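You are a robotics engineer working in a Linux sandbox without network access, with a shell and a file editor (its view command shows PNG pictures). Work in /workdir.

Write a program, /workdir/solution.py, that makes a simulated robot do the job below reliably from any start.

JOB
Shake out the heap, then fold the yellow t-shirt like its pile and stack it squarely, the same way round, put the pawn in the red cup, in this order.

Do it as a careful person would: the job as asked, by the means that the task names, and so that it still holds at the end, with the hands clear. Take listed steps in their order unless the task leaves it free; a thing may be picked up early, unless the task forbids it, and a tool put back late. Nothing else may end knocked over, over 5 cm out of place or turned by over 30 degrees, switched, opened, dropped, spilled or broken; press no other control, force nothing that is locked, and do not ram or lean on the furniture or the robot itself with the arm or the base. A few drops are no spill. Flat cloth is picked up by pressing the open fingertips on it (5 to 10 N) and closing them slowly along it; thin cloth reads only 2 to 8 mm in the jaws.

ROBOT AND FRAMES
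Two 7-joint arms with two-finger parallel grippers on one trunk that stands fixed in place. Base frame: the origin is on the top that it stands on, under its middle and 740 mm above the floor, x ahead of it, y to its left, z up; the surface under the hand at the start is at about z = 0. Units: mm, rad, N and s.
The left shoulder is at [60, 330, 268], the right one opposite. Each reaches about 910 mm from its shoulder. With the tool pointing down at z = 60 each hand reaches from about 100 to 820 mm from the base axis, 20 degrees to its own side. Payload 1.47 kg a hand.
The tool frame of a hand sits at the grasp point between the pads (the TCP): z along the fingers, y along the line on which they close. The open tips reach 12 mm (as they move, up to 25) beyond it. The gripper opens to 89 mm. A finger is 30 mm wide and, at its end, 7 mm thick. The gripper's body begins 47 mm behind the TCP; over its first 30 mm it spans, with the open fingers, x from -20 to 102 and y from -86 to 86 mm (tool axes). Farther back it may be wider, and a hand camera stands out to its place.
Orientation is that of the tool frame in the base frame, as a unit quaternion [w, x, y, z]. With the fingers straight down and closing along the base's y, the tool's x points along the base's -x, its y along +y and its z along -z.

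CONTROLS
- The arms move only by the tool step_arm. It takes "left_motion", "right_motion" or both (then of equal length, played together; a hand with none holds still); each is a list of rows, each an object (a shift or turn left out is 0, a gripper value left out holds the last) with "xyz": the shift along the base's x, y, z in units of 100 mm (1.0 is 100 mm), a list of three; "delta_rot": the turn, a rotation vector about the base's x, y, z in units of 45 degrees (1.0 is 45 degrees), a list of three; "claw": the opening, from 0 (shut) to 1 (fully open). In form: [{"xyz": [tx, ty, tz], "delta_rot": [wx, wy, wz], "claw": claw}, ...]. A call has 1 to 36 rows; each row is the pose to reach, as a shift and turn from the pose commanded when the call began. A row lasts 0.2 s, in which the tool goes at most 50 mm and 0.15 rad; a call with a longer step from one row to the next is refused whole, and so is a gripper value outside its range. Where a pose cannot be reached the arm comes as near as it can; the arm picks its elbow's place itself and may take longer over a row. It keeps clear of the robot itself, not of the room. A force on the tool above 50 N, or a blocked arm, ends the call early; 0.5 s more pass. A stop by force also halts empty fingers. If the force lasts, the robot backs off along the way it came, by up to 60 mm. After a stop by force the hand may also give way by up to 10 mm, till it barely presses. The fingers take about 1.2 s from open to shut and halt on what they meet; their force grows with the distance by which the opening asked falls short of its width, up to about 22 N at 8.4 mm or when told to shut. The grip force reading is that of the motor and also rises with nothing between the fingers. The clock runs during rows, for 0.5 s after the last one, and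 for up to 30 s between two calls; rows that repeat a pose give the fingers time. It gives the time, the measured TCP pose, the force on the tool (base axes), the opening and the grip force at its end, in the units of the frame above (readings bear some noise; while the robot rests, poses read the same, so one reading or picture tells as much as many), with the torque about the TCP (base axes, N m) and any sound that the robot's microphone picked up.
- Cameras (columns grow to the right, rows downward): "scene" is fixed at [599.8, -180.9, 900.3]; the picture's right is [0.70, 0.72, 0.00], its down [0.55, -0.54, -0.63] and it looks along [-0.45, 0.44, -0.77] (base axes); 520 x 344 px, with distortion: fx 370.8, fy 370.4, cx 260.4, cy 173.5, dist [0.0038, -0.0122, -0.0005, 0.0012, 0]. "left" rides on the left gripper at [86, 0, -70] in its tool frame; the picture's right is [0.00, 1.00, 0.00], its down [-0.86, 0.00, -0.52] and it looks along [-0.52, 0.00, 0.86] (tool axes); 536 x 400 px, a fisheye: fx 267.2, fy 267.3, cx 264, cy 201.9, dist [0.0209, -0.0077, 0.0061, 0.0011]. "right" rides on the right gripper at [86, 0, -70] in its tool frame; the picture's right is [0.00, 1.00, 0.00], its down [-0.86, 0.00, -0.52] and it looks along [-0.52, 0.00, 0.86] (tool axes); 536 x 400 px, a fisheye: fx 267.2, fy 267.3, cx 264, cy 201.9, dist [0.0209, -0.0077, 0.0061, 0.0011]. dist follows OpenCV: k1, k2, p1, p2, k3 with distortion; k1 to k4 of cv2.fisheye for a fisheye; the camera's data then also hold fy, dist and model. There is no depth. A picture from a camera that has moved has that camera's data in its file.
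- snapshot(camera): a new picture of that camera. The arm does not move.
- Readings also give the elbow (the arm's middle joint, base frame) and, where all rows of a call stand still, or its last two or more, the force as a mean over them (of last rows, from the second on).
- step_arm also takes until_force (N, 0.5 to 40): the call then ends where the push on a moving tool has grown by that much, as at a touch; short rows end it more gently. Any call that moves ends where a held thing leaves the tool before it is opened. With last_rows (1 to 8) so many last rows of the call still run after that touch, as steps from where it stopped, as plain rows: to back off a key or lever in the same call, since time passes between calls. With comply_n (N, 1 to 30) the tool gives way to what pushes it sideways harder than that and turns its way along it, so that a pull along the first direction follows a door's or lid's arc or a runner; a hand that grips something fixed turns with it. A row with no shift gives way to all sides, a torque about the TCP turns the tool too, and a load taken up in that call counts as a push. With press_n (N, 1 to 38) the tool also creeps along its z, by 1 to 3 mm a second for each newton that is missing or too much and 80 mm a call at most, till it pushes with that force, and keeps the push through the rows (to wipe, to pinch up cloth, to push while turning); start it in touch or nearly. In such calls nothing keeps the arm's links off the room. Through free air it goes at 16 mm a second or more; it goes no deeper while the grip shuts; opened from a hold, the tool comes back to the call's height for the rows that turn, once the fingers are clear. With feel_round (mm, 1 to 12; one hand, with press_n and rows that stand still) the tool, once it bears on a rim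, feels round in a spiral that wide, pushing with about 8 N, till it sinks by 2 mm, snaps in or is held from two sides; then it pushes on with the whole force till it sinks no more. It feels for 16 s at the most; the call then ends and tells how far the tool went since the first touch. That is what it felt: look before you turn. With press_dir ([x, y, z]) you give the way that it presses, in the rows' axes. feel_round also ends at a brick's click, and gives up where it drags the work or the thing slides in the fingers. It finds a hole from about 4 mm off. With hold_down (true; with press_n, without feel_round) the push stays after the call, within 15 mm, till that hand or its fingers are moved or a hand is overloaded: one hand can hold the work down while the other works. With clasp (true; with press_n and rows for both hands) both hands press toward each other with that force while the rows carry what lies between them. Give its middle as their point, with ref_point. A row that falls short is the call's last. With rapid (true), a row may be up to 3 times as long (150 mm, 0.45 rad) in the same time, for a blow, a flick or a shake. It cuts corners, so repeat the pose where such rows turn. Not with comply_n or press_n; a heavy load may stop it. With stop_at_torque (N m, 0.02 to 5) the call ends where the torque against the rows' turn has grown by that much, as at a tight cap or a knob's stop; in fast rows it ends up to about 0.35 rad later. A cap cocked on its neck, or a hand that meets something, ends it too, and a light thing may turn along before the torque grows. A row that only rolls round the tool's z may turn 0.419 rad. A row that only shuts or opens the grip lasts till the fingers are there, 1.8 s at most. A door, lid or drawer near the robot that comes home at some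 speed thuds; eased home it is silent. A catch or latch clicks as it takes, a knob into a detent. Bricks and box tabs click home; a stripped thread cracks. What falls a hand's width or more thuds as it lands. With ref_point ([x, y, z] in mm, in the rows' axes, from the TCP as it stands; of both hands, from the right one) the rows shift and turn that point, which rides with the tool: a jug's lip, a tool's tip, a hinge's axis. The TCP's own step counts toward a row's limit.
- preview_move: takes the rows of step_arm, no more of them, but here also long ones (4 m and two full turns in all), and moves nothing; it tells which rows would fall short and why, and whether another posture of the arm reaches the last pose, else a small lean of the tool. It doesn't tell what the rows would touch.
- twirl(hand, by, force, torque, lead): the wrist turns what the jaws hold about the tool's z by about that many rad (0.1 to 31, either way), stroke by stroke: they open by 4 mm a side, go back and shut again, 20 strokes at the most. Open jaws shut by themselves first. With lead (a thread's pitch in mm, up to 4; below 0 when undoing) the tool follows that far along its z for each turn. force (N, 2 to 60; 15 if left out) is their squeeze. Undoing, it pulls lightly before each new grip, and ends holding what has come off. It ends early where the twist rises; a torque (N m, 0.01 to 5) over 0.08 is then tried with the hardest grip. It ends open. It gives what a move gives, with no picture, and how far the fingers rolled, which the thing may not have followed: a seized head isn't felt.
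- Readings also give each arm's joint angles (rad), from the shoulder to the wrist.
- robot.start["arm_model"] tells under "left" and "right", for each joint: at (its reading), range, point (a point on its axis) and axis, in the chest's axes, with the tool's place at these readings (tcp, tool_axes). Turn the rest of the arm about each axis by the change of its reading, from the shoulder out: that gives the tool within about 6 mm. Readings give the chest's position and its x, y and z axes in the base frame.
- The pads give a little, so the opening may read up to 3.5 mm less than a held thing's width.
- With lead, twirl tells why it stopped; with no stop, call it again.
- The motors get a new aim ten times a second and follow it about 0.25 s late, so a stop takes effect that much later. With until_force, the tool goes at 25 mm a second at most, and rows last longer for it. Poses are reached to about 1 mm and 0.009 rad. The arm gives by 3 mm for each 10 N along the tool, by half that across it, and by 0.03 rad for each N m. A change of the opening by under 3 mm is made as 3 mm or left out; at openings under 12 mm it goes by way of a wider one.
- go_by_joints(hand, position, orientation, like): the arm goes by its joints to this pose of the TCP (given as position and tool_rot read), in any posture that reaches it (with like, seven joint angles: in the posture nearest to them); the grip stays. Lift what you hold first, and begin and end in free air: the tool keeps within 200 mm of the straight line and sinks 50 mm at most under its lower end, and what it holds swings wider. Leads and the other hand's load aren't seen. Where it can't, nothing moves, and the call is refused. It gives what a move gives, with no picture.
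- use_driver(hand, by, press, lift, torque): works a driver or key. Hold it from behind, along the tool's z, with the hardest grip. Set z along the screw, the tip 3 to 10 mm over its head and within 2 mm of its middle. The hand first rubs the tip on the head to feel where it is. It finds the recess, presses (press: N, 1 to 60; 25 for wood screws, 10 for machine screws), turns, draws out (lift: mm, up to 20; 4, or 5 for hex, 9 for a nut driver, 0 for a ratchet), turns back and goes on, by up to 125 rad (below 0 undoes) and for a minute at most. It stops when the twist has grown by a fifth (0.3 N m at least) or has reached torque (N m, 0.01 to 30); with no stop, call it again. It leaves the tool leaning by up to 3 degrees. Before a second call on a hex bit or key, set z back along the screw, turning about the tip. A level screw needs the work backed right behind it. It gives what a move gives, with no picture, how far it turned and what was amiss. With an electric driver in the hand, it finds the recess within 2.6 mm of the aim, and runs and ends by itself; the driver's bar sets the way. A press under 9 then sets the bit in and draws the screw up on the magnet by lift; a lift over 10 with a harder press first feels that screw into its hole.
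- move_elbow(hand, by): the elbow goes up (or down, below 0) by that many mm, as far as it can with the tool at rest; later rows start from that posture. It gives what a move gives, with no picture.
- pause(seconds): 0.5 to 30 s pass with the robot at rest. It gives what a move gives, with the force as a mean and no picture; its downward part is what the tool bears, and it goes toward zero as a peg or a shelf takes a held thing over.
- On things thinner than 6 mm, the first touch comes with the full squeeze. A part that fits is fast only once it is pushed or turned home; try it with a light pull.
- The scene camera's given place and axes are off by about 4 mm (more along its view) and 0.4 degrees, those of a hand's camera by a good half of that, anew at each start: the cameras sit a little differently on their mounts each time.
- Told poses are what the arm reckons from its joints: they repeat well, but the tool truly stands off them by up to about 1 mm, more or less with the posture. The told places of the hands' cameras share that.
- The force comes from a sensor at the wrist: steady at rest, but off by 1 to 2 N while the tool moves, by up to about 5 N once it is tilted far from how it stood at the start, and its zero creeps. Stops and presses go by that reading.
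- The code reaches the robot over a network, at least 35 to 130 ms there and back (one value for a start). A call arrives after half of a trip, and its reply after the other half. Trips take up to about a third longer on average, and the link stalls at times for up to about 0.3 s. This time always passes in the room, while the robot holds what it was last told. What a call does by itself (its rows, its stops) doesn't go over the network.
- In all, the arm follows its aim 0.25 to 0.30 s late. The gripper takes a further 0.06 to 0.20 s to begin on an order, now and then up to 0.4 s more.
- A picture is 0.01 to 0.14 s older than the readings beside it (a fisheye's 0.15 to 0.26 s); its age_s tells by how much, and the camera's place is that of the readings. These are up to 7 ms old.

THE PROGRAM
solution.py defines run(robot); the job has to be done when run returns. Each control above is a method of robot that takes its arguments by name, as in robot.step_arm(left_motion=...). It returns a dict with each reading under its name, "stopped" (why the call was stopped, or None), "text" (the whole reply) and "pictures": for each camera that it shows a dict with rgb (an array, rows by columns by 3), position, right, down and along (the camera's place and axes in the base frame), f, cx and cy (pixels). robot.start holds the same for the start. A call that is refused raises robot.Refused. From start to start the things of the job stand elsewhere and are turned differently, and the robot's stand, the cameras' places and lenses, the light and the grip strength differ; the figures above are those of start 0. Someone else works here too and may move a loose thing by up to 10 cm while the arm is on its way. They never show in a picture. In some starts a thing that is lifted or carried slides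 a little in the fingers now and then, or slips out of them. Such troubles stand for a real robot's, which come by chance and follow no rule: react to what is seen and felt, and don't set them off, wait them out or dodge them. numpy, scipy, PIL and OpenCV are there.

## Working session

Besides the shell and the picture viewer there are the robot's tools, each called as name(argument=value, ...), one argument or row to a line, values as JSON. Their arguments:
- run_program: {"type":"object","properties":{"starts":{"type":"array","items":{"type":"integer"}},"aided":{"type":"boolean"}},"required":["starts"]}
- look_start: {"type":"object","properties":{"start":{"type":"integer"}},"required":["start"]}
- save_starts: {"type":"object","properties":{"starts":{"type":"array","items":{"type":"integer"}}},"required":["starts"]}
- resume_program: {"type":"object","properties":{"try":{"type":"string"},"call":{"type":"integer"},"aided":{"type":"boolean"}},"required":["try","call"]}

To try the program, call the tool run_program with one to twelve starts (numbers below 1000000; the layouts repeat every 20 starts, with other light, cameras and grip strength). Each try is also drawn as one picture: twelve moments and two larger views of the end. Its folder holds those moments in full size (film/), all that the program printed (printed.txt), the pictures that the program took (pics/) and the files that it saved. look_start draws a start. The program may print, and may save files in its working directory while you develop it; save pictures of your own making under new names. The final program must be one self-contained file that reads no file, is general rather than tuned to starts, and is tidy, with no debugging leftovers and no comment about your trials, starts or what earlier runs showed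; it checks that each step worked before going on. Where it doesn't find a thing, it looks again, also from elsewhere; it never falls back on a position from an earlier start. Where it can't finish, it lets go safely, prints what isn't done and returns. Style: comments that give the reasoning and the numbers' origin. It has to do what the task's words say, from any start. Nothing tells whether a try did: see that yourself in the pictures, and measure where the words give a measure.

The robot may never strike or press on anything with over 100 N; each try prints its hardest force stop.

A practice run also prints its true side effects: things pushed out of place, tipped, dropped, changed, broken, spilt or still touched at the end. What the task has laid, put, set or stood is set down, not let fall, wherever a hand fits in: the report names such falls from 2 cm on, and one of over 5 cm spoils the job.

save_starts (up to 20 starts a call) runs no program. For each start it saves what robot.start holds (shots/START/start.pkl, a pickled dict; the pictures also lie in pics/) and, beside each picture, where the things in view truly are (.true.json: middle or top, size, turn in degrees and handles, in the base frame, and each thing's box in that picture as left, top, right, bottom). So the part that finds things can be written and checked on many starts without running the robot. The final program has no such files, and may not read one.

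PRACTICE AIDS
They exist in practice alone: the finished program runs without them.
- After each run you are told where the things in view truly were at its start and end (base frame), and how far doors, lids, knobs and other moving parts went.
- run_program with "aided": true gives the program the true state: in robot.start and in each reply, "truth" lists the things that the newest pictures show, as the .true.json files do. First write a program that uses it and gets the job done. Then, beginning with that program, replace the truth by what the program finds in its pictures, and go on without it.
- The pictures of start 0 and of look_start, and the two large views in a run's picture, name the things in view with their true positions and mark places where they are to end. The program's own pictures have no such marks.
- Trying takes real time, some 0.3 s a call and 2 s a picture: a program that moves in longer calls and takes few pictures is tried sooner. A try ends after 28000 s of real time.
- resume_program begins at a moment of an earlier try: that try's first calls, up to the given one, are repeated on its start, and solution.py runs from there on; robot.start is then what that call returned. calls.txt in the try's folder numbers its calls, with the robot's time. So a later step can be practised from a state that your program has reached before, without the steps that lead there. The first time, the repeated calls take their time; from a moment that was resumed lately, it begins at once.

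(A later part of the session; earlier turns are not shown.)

```bash
cd /workdir; cat src/b_vision.py
```

```text
# ---------------------------------------------------------------- seeing

CELL = 2.0
GRID = np.stack(np.meshgrid(np.arange(0, 850, CELL), np.arange(-850, 850, CELL), indexing='ij'), -1)
# The part of a hand camera's picture that its own open fingers and palm cover, in pixels.
BLIND = np.array([[0, 400], [0, 345], [85, 300], [135, 232], [170, 232], [192, 290], [178, 348],
                  [356, 348], [342, 290], [364, 232], [398, 232], [450, 300], [536, 345], [536, 400]])

# The shirt as measured lying flat: u across it, v from the hem to the neck.
HALF_WIDTH, ARMPIT, LENGTH, CUFF = 143.0, 222.0, 380.0, 80.0
BODY = np.array([[HALF_WIDTH, 0], [HALF_WIDTH, ARMPIT], [HALF_WIDTH, 325], [125, 343], [48, LENGTH], [0, 370]])
BODY = np.vstack([BODY, BODY[-2::-1] * [-1, 1]])
SLEEVES = np.array([[185, 215], [225, 290], [125, 345], [-125, 345], [-225, 290], [-185, 215]], float)
# Its kite print: from the teal quarter to the red one is 41 degrees right of the way to the collar.
KITE_SLANT = 41.0
PAWN_WIDTH, PAWN_HEIGHT, CUP_HEIGHT = 24.0, 46.0, 58.0


def project(picture, points):
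    """Pixels at which points show in a fisheye picture."""
    offset = np.asarray(points, float) - picture['position']
    x, y, z = offset @ picture['right'], offset @ picture['down'], offset @ picture['along']
    radius = np.hypot(x, y) + 1e-9
    angle = np.arctan2(radius, z)
    bent = angle * np.polyval([*picture['dist'][3::-1], 1], angle ** 2)
    scale = np.where(angle < 1.3, bent, 9) / radius
    return np.stack([picture['f'] * x * scale + picture['cx'], picture['fy'] * y * scale + picture['cy']], -1)


def cells(points):
    return (np.asarray(points, float)[..., :2] - GRID[0, 0]) / CELL


def sample(field, points):
    return ndimage.map_coordinates(field, np.moveaxis(cells(points), -1, 0), order=1, mode='nearest')


def hull_region(points):
    mask = np.zeros(GRID.shape[:2], np.uint8)
    cv2.fillConvexPoly(mask, cv2.convexHull(np.round(cells(points)[:, ::-1]).astype(np.int32)), 1)
    return mask > 0


def near(point, radius):
    return np.linalg.norm(GRID - point[:2], axis=2) < radius


def morph(mask, operation, size):
    width = 2 * int(size / CELL / 2) + 1
    disc = cv2.getStructuringElement(cv2.MORPH_ELLIPSE, (width, width))
    return cv2.morphologyEx(mask.astype(np.uint8), operation, disc) > 0


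def blobs(mask, least=0.0):
    """The connected parts of at least that many square mm, largest first."""
    labels, _ = ndimage.label(mask)
    areas = np.bincount(labels.ravel())[1:] * CELL ** 2
    return [labels == index + 1 for index in np.argsort(-areas) if areas[index] >= least]


def area(mask):
    return mask.sum() * CELL ** 2


def outside_by(mask):
    """Distance from the mask's outline, negative within it."""
    return (ndimage.distance_transform_edt(~mask) - ndimage.distance_transform_edt(mask)) * CELL


def middle_of(mask):
    """The point that lies deepest within the mask."""
    return GRID.reshape(-1, 2)[np.argmin(outside_by(mask))]


def along_edges(corners, spacing=12.0):
    return np.vstack([np.linspace(a, b, max(2, int(norm(b - a) / spacing)), endpoint=False)
                      for a, b in zip(corners[:-1], corners[1:])])


# The lines that a flat shirt's outline follows; not at the sleeves, which lie as they fall.
FLAT_OUTLINE = np.vstack([along_edges(BODY[3:8]), along_edges(np.vstack([BODY[-2:], BODY[:2]]))])


class View:
    """A hand camera's picture, redrawn from straight above on the plane at height z."""

    def __init__(self, picture, z=4.0):
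        self.picture, self.z, self.eye = picture, z, np.array(picture['position'], float)
        usable = np.zeros(picture['rgb'].shape[:2], np.uint8)
        cv2.circle(usable, (int(picture['cx']), int(picture['cy'])), 285, 1, -1)
        cv2.fillPoly(usable, [BLIND], 0)
        usable[:2] = usable[:, :2] = usable[:, -2:] = 0
        pixels = project(picture, np.dstack([GRID, np.full(GRID.shape[:2], z)])).astype(np.float32)
        self.seen = cv2.remap(usable, pixels, None, cv2.INTER_NEAREST) > 0
        smooth = cv2.GaussianBlur(picture['rgb'].astype(np.float32), (0, 0), 0.7)
        rgb = cv2.remap(smooth, pixels, None, cv2.INTER_LINEAR) + 1
        # The pale table sets the white, which takes out the light and the camera's colour cast.
        around = rgb[self.seen & near(self.eye, 450)]
        table = around[(around[:, 2] > 0.55 * around[:, 0]) & (around[:, 0] > 0.7 * around[:, 1])
                       & (around.min(1) > 50)]
        self.rgb = rgb / np.median(table if len(table) else rgb.reshape(-1, 3), 0)
        r, g, b = np.moveaxis(self.rgb, 2, 0)
        # The cloth has g/r 0.8 and b/r 0.3; the limits lie halfway to the table and to red.
        self.yellow = self.seen & (b < 0.62 * r) & (g > 0.62 * r) & (g < r) & (r > 0.12)
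        self.red = self.seen & (g < 0.55 * r) & (b < 0.6 * r) & (r > 0.2)
        self.teal = self.seen & (g > 1.3 * r) & (b > g) & (g > 0.15)
        self.wood = self.seen & (b > 0.38 * r) & (b < 0.78 * r) & (b < 0.88 * g) & (g > 0.65 * r) & (g < 0.97 * r) & (r > 0.2)
        self.pale = self.seen & (np.abs(g / r - 1) < 0.2) & (np.abs(b / r - 1) < 0.3) & (r > 0.3)

    def is_cloth(self, patch):
        """Taken as a whole, the shirts have (g - b) / r near 0.48; wood and orange paint stay under 0.33."""
        r, g, b = np.median(self.rgb[patch], 0)
        return g - b > 0.39 * r

    def shows_all(self, patch):
        return self.seen[morph(patch, cv2.MORPH_DILATE, 8)].all()

    def cast(self, points, z):
        """Where points at height z show in this view."""
        return self.eye[:2] + (points - self.eye[:2]) * (self.eye[2] - self.z) / (self.eye[2] - z)

    def kites(self):
        """A frame for each whole kite print: its middle, and the way to the collar."""
        found = []
        for spot in blobs(self.teal, 120):
            teal = GRID[spot].mean(0)
            red = self.red & near(teal, 50)
            if area(spot) < 1200 and 100 < area(red) < 1000 and self.yellow[near(teal, 70)].mean() > 0.45:
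                red = GRID[red].mean(0)
                found.append(Frame((teal + red) / 2, wrap(heading(red - teal) + KITE_SLANT)))
        return found


def fit_outline(mask, outline):
    """The frame that lays the outline's points best on the mask's edge, and their misses."""
    field, middle = outside_by(mask), GRID[mask].mean(0)

    def misses(guess):
        return sample(field, Frame(guess, guess[2]).at(*outline.T))

    guesses = [[*(middle - back * unit(angle)), angle] for angle in range(0, 360, 10) for back in (140, 165, 190)]
    guesses.sort(key=lambda guess: np.abs(misses(guess)).mean())
    fits = [optimize.least_squares(misses, guess, loss='soft_l1', f_scale=3, x_scale=[1, 1, 0.3])
            for guess in guesses[:8]]
    best = min(fits, key=lambda fit: fit.cost)
    return Frame(best.x, wrap(best.x[2])), np.abs(best.fun)


def box_around(mask, angle):
    """The frame of the smallest box round the mask, turned nearest to `angle`, and its size."""
    points = GRID[mask]
    turn = cv2.minAreaRect(points.astype(np.float32))[2]
    frame = Frame((0, 0), angle + wrap(turn - angle, 45))
    low, high = frame.local(points).min(0), frame.local(points).max(0)
    return Frame(frame.at(*(low + high) / 2), frame.angle), high - low + CELL


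def extent(frame, mask, u=None, v=None, band=10.0):
    """Where the mask begins and ends on the line at that u or at that v."""
    local = frame.local(GRID[mask])
    across = 0 if v is None else 1
    line = local[np.abs(local[:, across] - (u if v is None else v)) < band, 1 - across]
    if not len(line):
        raise Setback('the cloth is not where it was left')
    return line.min(), line.max()


def far_wall(view):
    """The x at which the pale table ends ahead of the robot."""
    band = np.abs(GRID[0, :, 1] - view.eye[1]) < 250
    table = GRID[view.pale[:, band].mean(1) > 0.3, 0, 0]
    if not len(table):
        raise Setback('the table cannot be made out')
    return table.max()


def height_from(sightings):
    """The height at which the rays of two (view, point in it) meet best."""
    (one, a), (other, b) = sightings
    slope_a, slope_b = ((view.eye[:2] - point) / (view.eye[2] - view.z) for view, point in sightings)
    apart = (a + slope_a * (other.z - one.z)) - b
    closing = slope_a - slope_b
    return other.z - apart @ closing / (closing @ closing)


def box_corners(frame, half):
    return frame.at(half[0] * np.array([-1, 1, 1, -1]), half[1] * np.array([-1, -1, 1, 1]))


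def folded_in(view):
    """All yellow cloth, and the kite of a folded shirt: the nearest with cloth all round it (or None)."""
    cloth = ndimage.binary_fill_holes(view.yellow)
    kites = [kite for kite in view.kites() if cloth[hull_region(box_corners(kite, (65, 75)))].mean() > 0.97]
    return cloth, min(kites, key=lambda kite: norm(kite.origin - view.eye[:2]), default=None)


def fit_folded(mask, kite):
    """The frame and size of a folded shirt, from its kite and the straight parts of its outline."""
    field = outside_by(mask)
    run = np.linspace(-1, 1, 12)
    one = np.ones_like(run)

    def misses(guess):
        frame, half_u, half_v = Frame(guess, guess[2]), guess[3] / 2, guess[4] / 2
        # Both sides, the fold, and the back of the neck, which lies 10 mm under the collar's tips.
        u = np.r_[half_u * one, -half_u * one, 0.6 * half_u * run, 25 * run]
        v = np.r_[0.65 * half_v * run, 0.65 * half_v * run, -half_v * one, (half_v - 10) * one]
        return np.r_[sample(field, frame.at(u, v)), 3 * frame.local(kite.origin)[0]]

    best = optimize.least_squares(misses, [*kite.origin, kite.angle, 170, 190], loss='soft_l1', f_scale=2).x
    return Frame(best, best[2]), best[3:]


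def tip_at(mask, point):
    """A point on the cloth's edge, and the way from there into the cloth."""
    inward = GRID[mask & near(point, 45)].mean(0) - point
    return point, inward / norm(inward)


def tips_of(mask):
    """The cloth's tips, those that stick out farthest and are most pointed first."""
    points = GRID[mask & ~morph(mask, cv2.MORPH_ERODE, 4)]
    cover = cv2.GaussianBlur(mask.astype(np.float32), (0, 0), 15 / CELL)
    score = np.linalg.norm(points - GRID[mask].mean(0), axis=1) - 300 * sample(cover, points)
    tips = []
    for point in points[np.argsort(-score)]:
        if all(norm(point - other) > 60 for other, _ in tips):
            tips.append(tip_at(mask, point))
    return tips


def straight_edges(mask, length, slack):
    """Straight stretches of the outline that run from one corner to the next, the clearest first.

    Each is a frame at its middle, with v pointing into the cloth, and its length and flaws in mm.
    """
    contours, _ = cv2.findContours(mask.astype(np.uint8), cv2.RETR_EXTERNAL, cv2.CHAIN_APPROX_NONE)
    ring = max(contours, key=len)[:, 0, ::-1] * CELL + GRID[0, 0]
    ring = ndimage.gaussian_filter1d(ring, 1.0, axis=0, mode='wrap')
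    run = np.r_[0, np.cumsum(np.linalg.norm(np.roll(ring, -1, 0) - ring, axis=1))]
    ring = np.stack([np.interp(np.arange(0, run[-1], 2.0), run[:-1], axis) for axis in ring.T], 1)
    back, ahead = np.roll(ring, 10, 0) - ring, np.roll(ring, -10, 0) - ring      # 20 mm each way
    turn = wrap(np.degrees(np.arctan2(*ahead.T[::-1]) - np.arctan2(*-back.T[::-1])))
    hand = np.sign(turn.sum())      # which way round the outline runs
    turn *= hand
    corners = np.flatnonzero((turn > 35) & (turn == ndimage.maximum_filter1d(turn, 15, mode='wrap')))
    found = []
    for first in corners:
        for last in corners:
            span = norm(ring[last] - ring[first])
            if abs(span - length) < slack:
                frame = Frame((ring[first] + ring[last]) / 2, wrap(heading(ring[last] - ring[first]) + 90 * hand))
                bow = frame.local(np.roll(ring, -first, 0)[:(last - first) % len(ring)])[:, 1]
                bluntness = np.maximum(0, 80 - turn[[first, last]]).sum() / 10
                found.append((frame, span, 2 * bow.std() + bluntness + 0.2 * abs(span - length)))
    return sorted(found, key=lambda edge: edge[2])


def farthest(mask, score):
    """The cloth's tip at which a function of the place is greatest."""
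    points = GRID[mask]
    return tip_at(mask, points[np.argmax(score(points))])


def pawns_in(view):
    """Small wooden things that stand alone on the table, most pawn-sized first.

    Each is its middle and the way in which it points if it has fallen over, else None.
    """
    # The blurred edge of yellow cloth and the sheen on a red wall look like wood.
    large = blobs(view.yellow, 4000) + [morph(spot, cv2.MORPH_DILATE, 20) for spot in blobs(view.red, 1500)]
    free = ~morph(np.any(large + [~view.seen], axis=0), cv2.MORPH_DILATE, 12)
    found = []
    for spot in blobs(morph(view.wood & free, cv2.MORPH_OPEN, 6), 200):
        middle = GRID[spot].mean(0)
        ring = near(middle, 50) & ~near(middle, 34) & free
        solid = view.wood[near(middle, 5)].all()    # a reel's wooden end has a hole
        sharp = norm(middle - view.eye[:2]) < 0.9 * view.eye[2]
        # Seen from above it is 24 mm across; seen aslant, up to 60 mm long.
        if solid and sharp and area(spot) < 1500 and ring.any() and not spot[ring].any() and view.pale[ring].mean() > 0.7:
            foot = GRID[near(middle, PAWN_WIDTH / 2)]
            upright = hull_region(np.vstack([view.cast(foot, 0), view.cast(foot, PAWN_HEIGHT)]))
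            long_way = heading(np.linalg.eigh(np.cov(GRID[spot].T))[1][:, 1])
            found.append((abs(np.log(area(spot) / 600)), middle, long_way if area(spot & ~upright) > 220 else None))
    return [entry[1:] for entry in sorted(found, key=lambda entry: entry[0])]


def holds_pawn(view, cup):
    return area(morph(view.wood & near(cup, 38), cv2.MORPH_OPEN, 6)) > 120


def cups_in(view):
    """The middle of the rim of each large red thing, for a view at the rim's height."""
    found = []
    for spot in blobs(morph(view.red, cv2.MORPH_CLOSE, 8), 2500):
        if not view.shows_all(spot):
            continue
        # Only the half of the outline that faces away from the camera is sure to be the rim.
        outline = cv2.convexHull(GRID[spot].astype(np.float32))[:, 0]
        outline = along_edges(np.vstack([outline, outline[:1]]), 3.0)
        outline = outline[sample(outside_by(spot), outline) < 3]
        middle = GRID[spot].mean(0)
        away = middle - view.eye[:2]
        if norm(away) > 40:
            outline = outline[(outline - middle) @ away / norm(away) > -10]
        fit = optimize.least_squares(lambda c: np.linalg.norm(outline - c[:2], axis=1) - c[2],
                                     [*middle, 45], loss='soft_l1').x
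        if 30 < fit[2] < 65:
            found.append(fit[:2])
    return found
```

```bash
cd /workdir; sed -n 1,400p src/c_job.py
```

```text
# ---------------------------------------------------------------- the job

# The left hand waits high up, so that the right one can work under it.
PARK = {'left': pose((570, 335), 470, 0, (30, 0)), 'right': pose((430, -400), 300, 0)}
READY = {'left': pose((400, 325), 200, 0), 'right': pose((330, 130), 200, 60)}     # on the way to the pawn
CLEAR = 120.0       # height at which the hands travel: over the cup, and over the pile with the shirt on it
HELD = 1.5          # two layers of cloth read 2 mm in the jaws, one layer or none less than this
GRIP_U = 62.0       # two hands hold the folded shirt this far from its middle, just within its edges
HANGING = 160.0     # how much of the folded shirt hangs below the jaws that hold its collar end
APART = 12.0        # hands that close together lean apart by this much, or their bodies would meet


class Job:
    def __init__(self, robot):
        self.arms = Arms(robot)
        self.pile = self.pile_size = None
        self.pile_top = 40.0    # until it is measured, a guess that only steers the camera
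        self.lane = None        # y of the free stretch of table on which the shirt is worked
        self.on_pile = False    # whether the shirt may have been left on the pile
        self.picks = 0          # how often it was picked up by one point; each time takes another

    # ------------------------------------------------------------ looking

    def park(self, hand):
        if norm(self.arms.now(hand)[:3] - PARK[hand][:3]) > 40:
            self.arms.swing(hand, PARK[hand])

    def make_room(self, hand):
        """Lift both hands off the work and park the other one."""
        self.arms.rise(CLEAR)
        self.park(HANDS[hand == 'left'])

    def look(self, xy, height, plane=4.0, hand=None, name=None):
        hand = hand or ('left' if xy[1] > 180 else 'right')
        self.make_room(hand)
        self.arms.swing(hand, self.arms.vantage(hand, xy, height))
        return View(self.arms.picture(hand, name), plane)

    def cloth_in(self, view):
        """The loose shirt: the largest patch of its yellow apart from the pile."""
        corners = box_corners(self.pile, self.pile_size / 2 + 16)    # the pile's shirts lie a little askew
        pile = hull_region(np.vstack([corners, view.cast(corners, self.pile_top)]))
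        cloth = morph(view.yellow | view.teal, cv2.MORPH_CLOSE, 8) & ~pile & (GRID[..., 0] < self.arms.wall - 4)
        found = [patch for patch in blobs(morph(cloth, cv2.MORPH_OPEN, 6), 5000) if view.is_cloth(patch)]
        return ndimage.binary_fill_holes(found[0]) if found else None

    def find_shirt(self, xy=None, height=480, plane=4.0, name=None):
        """A view that shows the whole shirt from above, and the shirt in it."""
        x = self.arms.wall - 240
        spots = [(x, self.lane), (x, self.lane - 250), (x, self.lane + 250), (250, self.lane)]
        spots = spots if xy is None else [xy] + spots
        for _ in range(len(spots) + 2):
            spot = spots.pop(0)
            view = self.look(spot, height, plane, name=name)
            shirt = self.cloth_in(view)
            if shirt is not None:
                aside = norm(GRID[shirt].mean(0) - spot)
                if aside < 25 or aside < 100 and view.shows_all(shirt):
                    return view, shirt
                spots.insert(0, GRID[shirt].mean(0))
            if not spots:
                break
            height = 480
        raise Setback('the shirt is nowhere to be seen')

    def survey(self):
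        """Find the wall, the pile and the stretch of table that has room for the flat shirt."""
        arms = self.arms
        left = arms.now('left')
        if self.lane is not None:
            self.make_room('right')
        elif left[1] > 340:     # it may begin close to a wall, so it is drawn in before it turns
            arms.go({'left': placed(left, (max(left[0], 330), left[1] - 110))})
        arms.swing('right', arms.vantage('right', (500, -220), 520))
        wide = View(arms.picture('right'))
        arms.wall = far_wall(wide)
        known = self.pile or folded_in(View(wide.picture, self.pile_top))[1]
        self.find_pile(None if known is None else known.origin)
        taken = morph(wide.seen & ~wide.pale & ~morph(wide.yellow, cv2.MORPH_DILATE, 30), cv2.MORPH_OPEN, 20)
        taken |= hull_region(box_corners(self.pile, self.pile_size / 2 + 8))
        room = outside_by(taken & (GRID[..., 0] < arms.wall - 30))
        outline = np.vstack([along_edges(BODY), along_edges(SLEEVES)])

        def crowding(y):
            # 30 mm all round; of equally free lanes, the one in which both arms work at ease.
            gaps = sample(room, Frame((arms.wall - LENGTH - 30, y), 0).at(*outline.T))
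            return max(0.0, 30 - gaps.min()) + 0.05 * abs(y + 150)

        self.lane = float(min(range(-330, 101, 5), key=crowding))
        log('wall', arms.wall, 'lane', self.lane, crowding(self.lane))  #DBG

    def find_pile(self, xy):
        """Measure the pile from straight above, and the first time also its height."""
        arms = self.arms
        spots = [(330, 120), (330, 300), (220, 0), (450, -50), (300, -300)]
        spots = spots if xy is None else [xy] + spots
        for _ in range(len(spots) + 1):
            spot = spots.pop(0)
            hand = 'left' if spot[1] > 180 else 'right'
            above = self.look(spot, 380, self.pile_top, hand, name='pile')
            cloth, kite = folded_in(above)
            # Once the pile is known, a kite far from its place is that of the loose shirt.
            if kite is not None and (self.pile is None or norm(kite.origin - self.pile.origin) < 140):
                if norm(kite.origin - spot) < 50:
                    break
                spots.insert(0, kite.origin)
            spots = spots or [spot]
        else:
            self.on_pile = self.pile is not None    # the loose shirt may hide it
            raise Setback('the pile of yellow t-shirts is nowhere to be seen')
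        if self.pile is None:
            # A second picture with the hand merely shifted: the error in the camera's mount cancels.
            arms.go({hand: shifted(arms.now(hand), (0, -110))})
            aside = View(arms.picture(hand), self.pile_top)
            again = folded_in(aside)[1]
            if again is None:
                raise Setback('the pile of yellow t-shirts cannot be measured')
            self.pile_top = float(np.clip(height_from([(aside, again.origin), (above, kite.origin)]), 15, 120))
            cloth, better = folded_in(View(above.picture, self.pile_top))
            kite = better or kite
        self.pile, self.pile_size = fit_folded(cloth, kite)
        arms.free_y = max(arms.free_y, box_corners(self.pile, self.pile_size / 2)[:, 1].max())
        log('pile', self.pile.origin, self.pile.angle, self.pile_size, self.pile_top, 'kite', kite.origin, kite.angle, *[(np.round(t['centre']).astype(int).tolist(), t['yaw'] + 90) for t in self.arms.truth or [] if t['name'].startswith('folded y')][:1])  #DBG

    # ------------------------------------------------------------ gripping cloth

    def pinch(self, grips, opening=30.0, press=7.0, floor=4.0, curl=0.0):
        """Pinch up the cloth's edge with each of {hand: (pose, inward)}; tell whether all hold.

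        The inner finger presses on the cloth at the pose and stays there, while the outer one
        sweeps the edge up against it. `curl` tips the hand further inward as it shuts, which keeps
        the outer finger on the table when the inner one rests on many layers.
        """
        arms = self.arms
        starts = {}
        for hand, (p, inward) in grips.items():
            tilt, sideways = np.sin(np.radians([abs(p[4:] @ inward), norm(p[4:] - inward * (p[4:] @ inward))]))
            starts[hand] = placed(p, p[:2] - inward * opening / 2,
                                  floor + 0.8 * FINGER * sideways + (opening / 2 + 7) * tilt)
            arms.swing(hand, placed(starts[hand], z=floor + CLEAR))
        arms.go({hand: [shifted(p, up=10), p] for hand, p in starts.items()}, step=[35, 10], opening=opening)
        if any(norm(arms.now(hand)[:2] - p[:2]) > 10 for hand, p in starts.items()):
            raise Setback('the cloth is out of reach')
        thick = curl or floor > 10
        if thick:
            arms.go({hand: arms.now(hand) for hand in grips}, hold=2, press_n=press)
        paths = {}
        for hand, (p, inward) in grips.items():
            sink = opening / 2 * np.sin(np.radians(p[4:] @ inward))
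            stroke = np.r_[inward * opening / 2, -sink, 0, curl * inward]
            # The press goes no deeper while the jaws shut, so the first rows give it time.
            gaps = [opening] * (0 if thick else 2) + [*np.linspace(opening, 13, int(opening / 9)), 0, 0]
            paths[hand] = [(arms.now(hand) + stroke * (1 - gap / opening), gap) for gap in gaps]
        arms.play(paths, press_n=press)
        if any(arms.gap(hand) > 10 for hand in grips):    # a row that fell short ended the call
            arms.go({hand: arms.now(hand) for hand in grips}, opening=0, hold=1)
        return all(arms.gap(hand) > HELD for hand in grips)

    def pinch_edge(self, grips_at, floor=4.0):
        """Pinch with the grips that a function gives for a depth; if any is empty, go deeper and harder."""
        for depth, press, curl in ((22, 7, 0), (32, 9, 10)):
            grips = grips_at(depth)
            if self.pinch(grips, depth + 8, press, floor, curl):
                return depth
            self.release({hand: -inward for hand, (_, inward) in grips.items()}, sweep=8)
            self.arms.rise(CLEAR, list(grips))
        raise Setback('the cloth could not be pinched')

    def pinch_tip(self, hand, tip, inward):
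        """Pinch a tip of the cloth, a little aslant if the wall or the arm's reach asks for it."""
        options = []
        for turn in (0, 20, -20, 40, -40):
            cost, p = self.arms.stance(hand, [tip + 15 * inward], heading(inward) + turn)
            options.append((cost + abs(turn), p, unit(heading(inward) + turn)))
        _, p, way = cheapest(options)
        self.pinch_edge(lambda depth: {hand: (placed(p, tip + depth * inward), way)})

    def release(self, ways, sweep=20.0, up=3.0):
        """Open {hand: way} and stroke the pinched edge flat along that way, then back off upward."""
        goals = {}
        for hand, way in ways.items():
            p = self.arms.now(hand)
            # A hand tilted along its jaws lifts as it opens, so that the lower finger does not dig in.
            lift = 15 * np.sin(np.radians(abs(p[4:] @ way)))
            goals[hand] = [shifted(p, up=lift), shifted(p, sweep * way, up + 2 * lift),
                           shifted(p, 0.6 * sweep * way, 60 + 2 * lift)]
        self.arms.go(goals, step=[10, 12, 40], opening=30)

    def check_held(self, hands):
        if any(self.arms.gap(hand) < 0.8 for hand in hands):
            raise Setback('the shirt slipped out of the fingers')

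    def shake(self, hands):
        """Three brisk bobs of 70 mm down from where the hands stand, which loosen the folds."""
        high = {hand: self.arms.now(hand) for hand in hands}
        self.arms.play({hand: [(shifted(p, up=-70), None), (p, None)] * 3 + [(p, None)] * 2
                        for hand, p in high.items()}, rapid=True)
        self.check_held(hands)

    def put_down(self):
        """After a setback: set whatever is held down on the free table, and lift the hands off."""
        arms = self.arms
        holding = [hand for hand in HANDS if arms.opening[hand] == 0 and arms.gap(hand) > 0.5]
        with suppress(Setback):     # whatever happens here, the hands still have to open
            arms.rise(CLEAR, [hand for hand in HANDS if hand not in holding])
            if holding and (self.on_pile or max(arms.now(hand)[2] for hand in holding) > 60):
                if len(holding) == 1:
                    self.park(HANDS[holding[0] == 'left'])
                way = np.array([arms.wall - 200, self.lane]) - np.mean([arms.now(hand)[:2] for hand in holding], 0)
                high = {hand: placed(arms.now(hand), z=max(230, arms.now(hand)[2])) for hand in holding}
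                route = [{hand: shifted(p, part * way) for hand, p in high.items()} for part in (0, 0.3, 0.6, 1)]
                route.append({hand: placed(p, z=50) for hand, p in route[-1].items()})
                arms.go(in_turn(*map(arms.eased, route)), step=35)
                arms.go({hand: placed(arms.now(hand), z=12) for hand in holding}, step=10, until_force=4)
                self.on_pile = False
        with suppress(Setback):
            arms.go({hand: arms.now(hand) for hand in HANDS}, opening=40, hold=2)
            arms.rise(CLEAR)

    def persist(self, step, times):
        """Try a step until it works; returns None, or what went wrong the last time."""
        for _ in range(times):
            try:
                return step()
            except Setback as setback:
                log('SETBACK', setback)  #DBG
                trouble = str(setback)
                self.put_down()
                if self.arms.reading['time_s'] > V['limit'] and step == self.do_shirt: break  #DBG
        return trouble

    # ------------------------------------------------------------ shaking out and spreading

    def both(self, x, z, half, yaws):
        """The hands to either side of the lane, leaning in toward the cloth between them."""
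        return self.arms.eased({hand: pose((x, self.lane + SIDE[hand] * half), z, yaws[hand], (0, -15 * SIDE[hand]))
                                for hand in HANDS}, unit(0))

    def hang_taut(self, z, half, most, step, yaws):
        """Lift the shirt by both hands, pull it taut and shake it; returns half the hands' distance."""
        arms = self.arms
        x = arms.wall - 250
        arms.go(in_turn({hand: shifted(arms.now(hand), up=80) for hand in HANDS}, self.both(x, z, half, yaws)), hold=2)
        self.check_held(HANDS)
        slack = arms.force('right')[1] - arms.force('left')[1]
        # Step by step, because the force reads true only at rest; 2 N in the cloth is taut.
        while half < most:
            half += step
            arms.go(self.both(x, z, half, yaws), hold=1)
            self.check_held(HANDS)
            if arms.force('right')[1] - arms.force('left')[1] - slack > 4:
                half -= 0.8 * step
                arms.go(self.both(x, z, half, yaws))
                break
        log('half', half)  #DBG
        self.shake(HANDS)
        return half

    def pick_up(self, shirt):
        """Take the shirt by one point with the right hand.

        A cuff serves best, then any tip. Every third time it is the top layer in the middle, which
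        parts two layers that would be pinched together at their edges.
        """
        cuffs = [(edge.at(25, 0), edge.v) for edge, _, flaws in straight_edges(shirt, CUFF, 25)[:1] if flaws < 10]
        tips = cuffs + tips_of(shirt)[:2] * 2
        turn, self.picks = self.picks % 3, self.picks + 1
        log('pick', turn, *[t[0] for t in tips[:3]])  #DBG
        if turn < 2:
            self.pinch_tip('right', *tips[turn])
        else:
            self.pinch_top(middle_of(shirt), 8)

    def pinch_top(self, xy, floor):
        self.make_room('right')
        p = self.arms.stance('right', [xy], 90)[1]
        if not self.pinch({'right': (p, unit(90))}, opening=45, floor=floor):
            raise Setback('the cloth could not be pinched')

    def take_off_pile(self):
        """Take a shirt that was badly laid by its middle, be that on the pile or beside it."""
        beside = self.cloth_in(self.look((self.pile.origin + [self.arms.wall - 200, self.lane]) / 2, 480))
        self.on_pile = False    # if the pinch comes up empty, it is not there
        if beside is not None and area(beside) > 18000:     # half of the folded shirt
            self.pinch_top(middle_of(beside), 12)
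        else:
            self.pinch_top(self.pile.origin, self.pile_top + 22)

    def draw_out(self):
        """Shake the shirt from the right hand and lay it across the lane, still holding it.

        What hangs lowest from any point is a corner or a sleeve. Returns that end and its distance.
        """
        arms = self.arms
        x, yaw = arms.wall - 155, np.clip(arms.now('right')[3], -90, 110)
        hang = arms.eased({'right': pose((x - 50, self.lane + 50), 520, yaw)})
        arms.go(in_turn({'right': shifted(arms.now('right'), up=150)}, hang))
        self.shake(['right'])
        # The longest way across the shirt is 430 mm: at that height the lowest end meets the table.
        arms.go(in_turn(arms.eased({'right': pose((x, self.lane + 175), 430, yaw)}),
                        arms.eased({'right': pose((x, self.lane - 240), 15, yaw)})), step=[45, 40])
        self.check_held(['right'])
        arms.swing('left', arms.vantage('left', (x - 30, self.lane + 120), 380))
        rope = self.cloth_in(View(arms.picture('left', 'rope')))
        if rope is None:
            raise Setback('the shirt is not where it was laid')
        grip = arms.now('right')[:2]
        end, inward = farthest(rope, lambda points: np.linalg.norm(points - grip, axis=1))
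        log('rope', end, inward * 100, norm(end - grip))  #DBG
        return end, inward, norm(end - grip)

    def lay_by_ends(self):
        """From one grip of the right hand to two tips that lie far apart, and a lay by these."""
        end, inward, length = self.draw_out()
        if length < 335:    # it was not held by a tip, but this end is one
            self.release({'right': unit(-90)})
            self.make_room('right')
            self.pinch_tip('right', end, inward)
            end, inward, length = self.draw_out()
        self.pinch_tip('left', end, inward)
        return self.lay_by_tips(length / 2 - 20)

    def lay_by_tips(self, half):
        """Hang the shirt by the two held tips and lay it down away from the robot."""
        arms = self.arms
        yaws = {'left': np.clip(arms.now('left')[3], -170, 70), 'right': np.clip(arms.now('right')[3], -110, 110)}
        half = self.hang_taut(410, half, 230, 9, yaws)
        # About 280 mm hang below the hands; coming down at 45 degrees lays them without slack.
        arms.go(in_turn(self.both(arms.wall - 400, 280, half, yaws), self.both(arms.wall - 110, 20, half, yaws)),
                step=[45, 40])
        self.check_held(HANDS)
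        ends = [arms.now(hand)[:2] for hand in HANDS]
        self.release({hand: unit(90 * SIDE[hand]) for hand in HANDS})
        return ends

    def lay_by_sleeves(self, shirt, ends):
        """After a lay by a sleeve and the opposite hem corner, lay the shirt by both sleeves.

        The other sleeve then lies farthest from the line between the two, and nearer to the corner.
        """
        apex = farthest(shirt, lambda points: -points[:, 0])
        side = 1 if norm(ends[0] - apex[0]) > norm(ends[1] - apex[0]) else -1
        sleeve = farthest(shirt, lambda points: side * points[:, 1] + 0.3 * points[:, 0])
        tips = dict(zip(HANDS, (sleeve, apex)[::side]))
        log('sleeves', tips['left'][0], tips['right'][0])  #DBG
        self.park('right')
        for hand in HANDS:
            self.pinch_tip(hand, *tips[hand])
        return self.lay_by_tips(max(150, norm(sleeve[0] - apex[0]) / 2 - 20))

    def take_hem(self, hem, span):
        """Pinch both hem corners; returns half their distance and the yaws for a hem across the lane."""
        arms = self.arms
        across = Frame(hem.origin, hem.angle if abs(hem.angle) < 115 else wrap(hem.angle + 180))
        half = min(span / 2 - 12, HALF_WIDTH - 16)
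        # Both cameras stand out to the right, unless the right wrist cannot turn that far.
        facing = across.angle - 90 - arms.azimuth('right', across.at(-half, 0)) < -145
        yaws = {'left': -90, 'right': 90 if facing else -90}
        leans = {'left': -15 * facing * across.u, 'right': np.zeros(2)}

        def grips_at(depth):
            return {hand: (arms.eased({hand: pose(across.at(SIDE[hand] * half, 0) + depth * hem.v, 0,
                                                  across.angle + yaws[hand], leans[hand])}, across.u)[hand], hem.v)
                    for hand in HANDS}

        self.park('right')
        self.pinch_edge(grips_at)
        return half, yaws

    def lay_by_hem(self, hem, span):
        """Hang the shirt by its hem corners and lay it toward the robot, with the collar at the wall."""
        arms = self.arms
        half, yaws = self.take_hem(hem, span)
        half = self.hang_taut(400, half - 3, HALF_WIDTH - 17, 4, yaws)
        arms.go(self.both(arms.wall - 45, LENGTH + 5, half, yaws), hold=2)
        arms.go(self.both(arms.wall - 10 - LENGTH, 12, half, yaws), step=40)
        self.check_held(HANDS)
        self.release({hand: unit(180) for hand in HANDS})

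    def lay_aside(self, hem, span):
        """Give the hem a quarter turn and lay it down, so that the hands can swap corners.

        The left hand leaves its corner near the robot, where the right one takes it next.
        """
        arms = self.arms
        half, yaws = self.take_hem(hem, span)

        def station(y, z, angle):
            frame = Frame((arms.wall - 250, self.lane + y), angle)
            # The wrists lean apart, or the left one would meet the right forearm.
            return arms.eased({hand: pose(frame.at(SIDE[hand] * half, 0), z, angle + yaws[hand],
                                          -SIDE[hand] * (6 * frame.u + 10 * unit(90))) for hand in HANDS})

        # Straight down at first, which heaps up the rest; then the last 150 mm are laid flat.
        arms.go(in_turn({hand: shifted(arms.now(hand), up=80) for hand in HANDS}, station(0, 350, 0), station(0, 350, 40),
                        station(-15, 330, 80), station(-15, 160, 80), station(130, 12, 80)), step=40)
        self.check_held(HANDS)
        self.release({hand: unit(80) for hand in HANDS})
```

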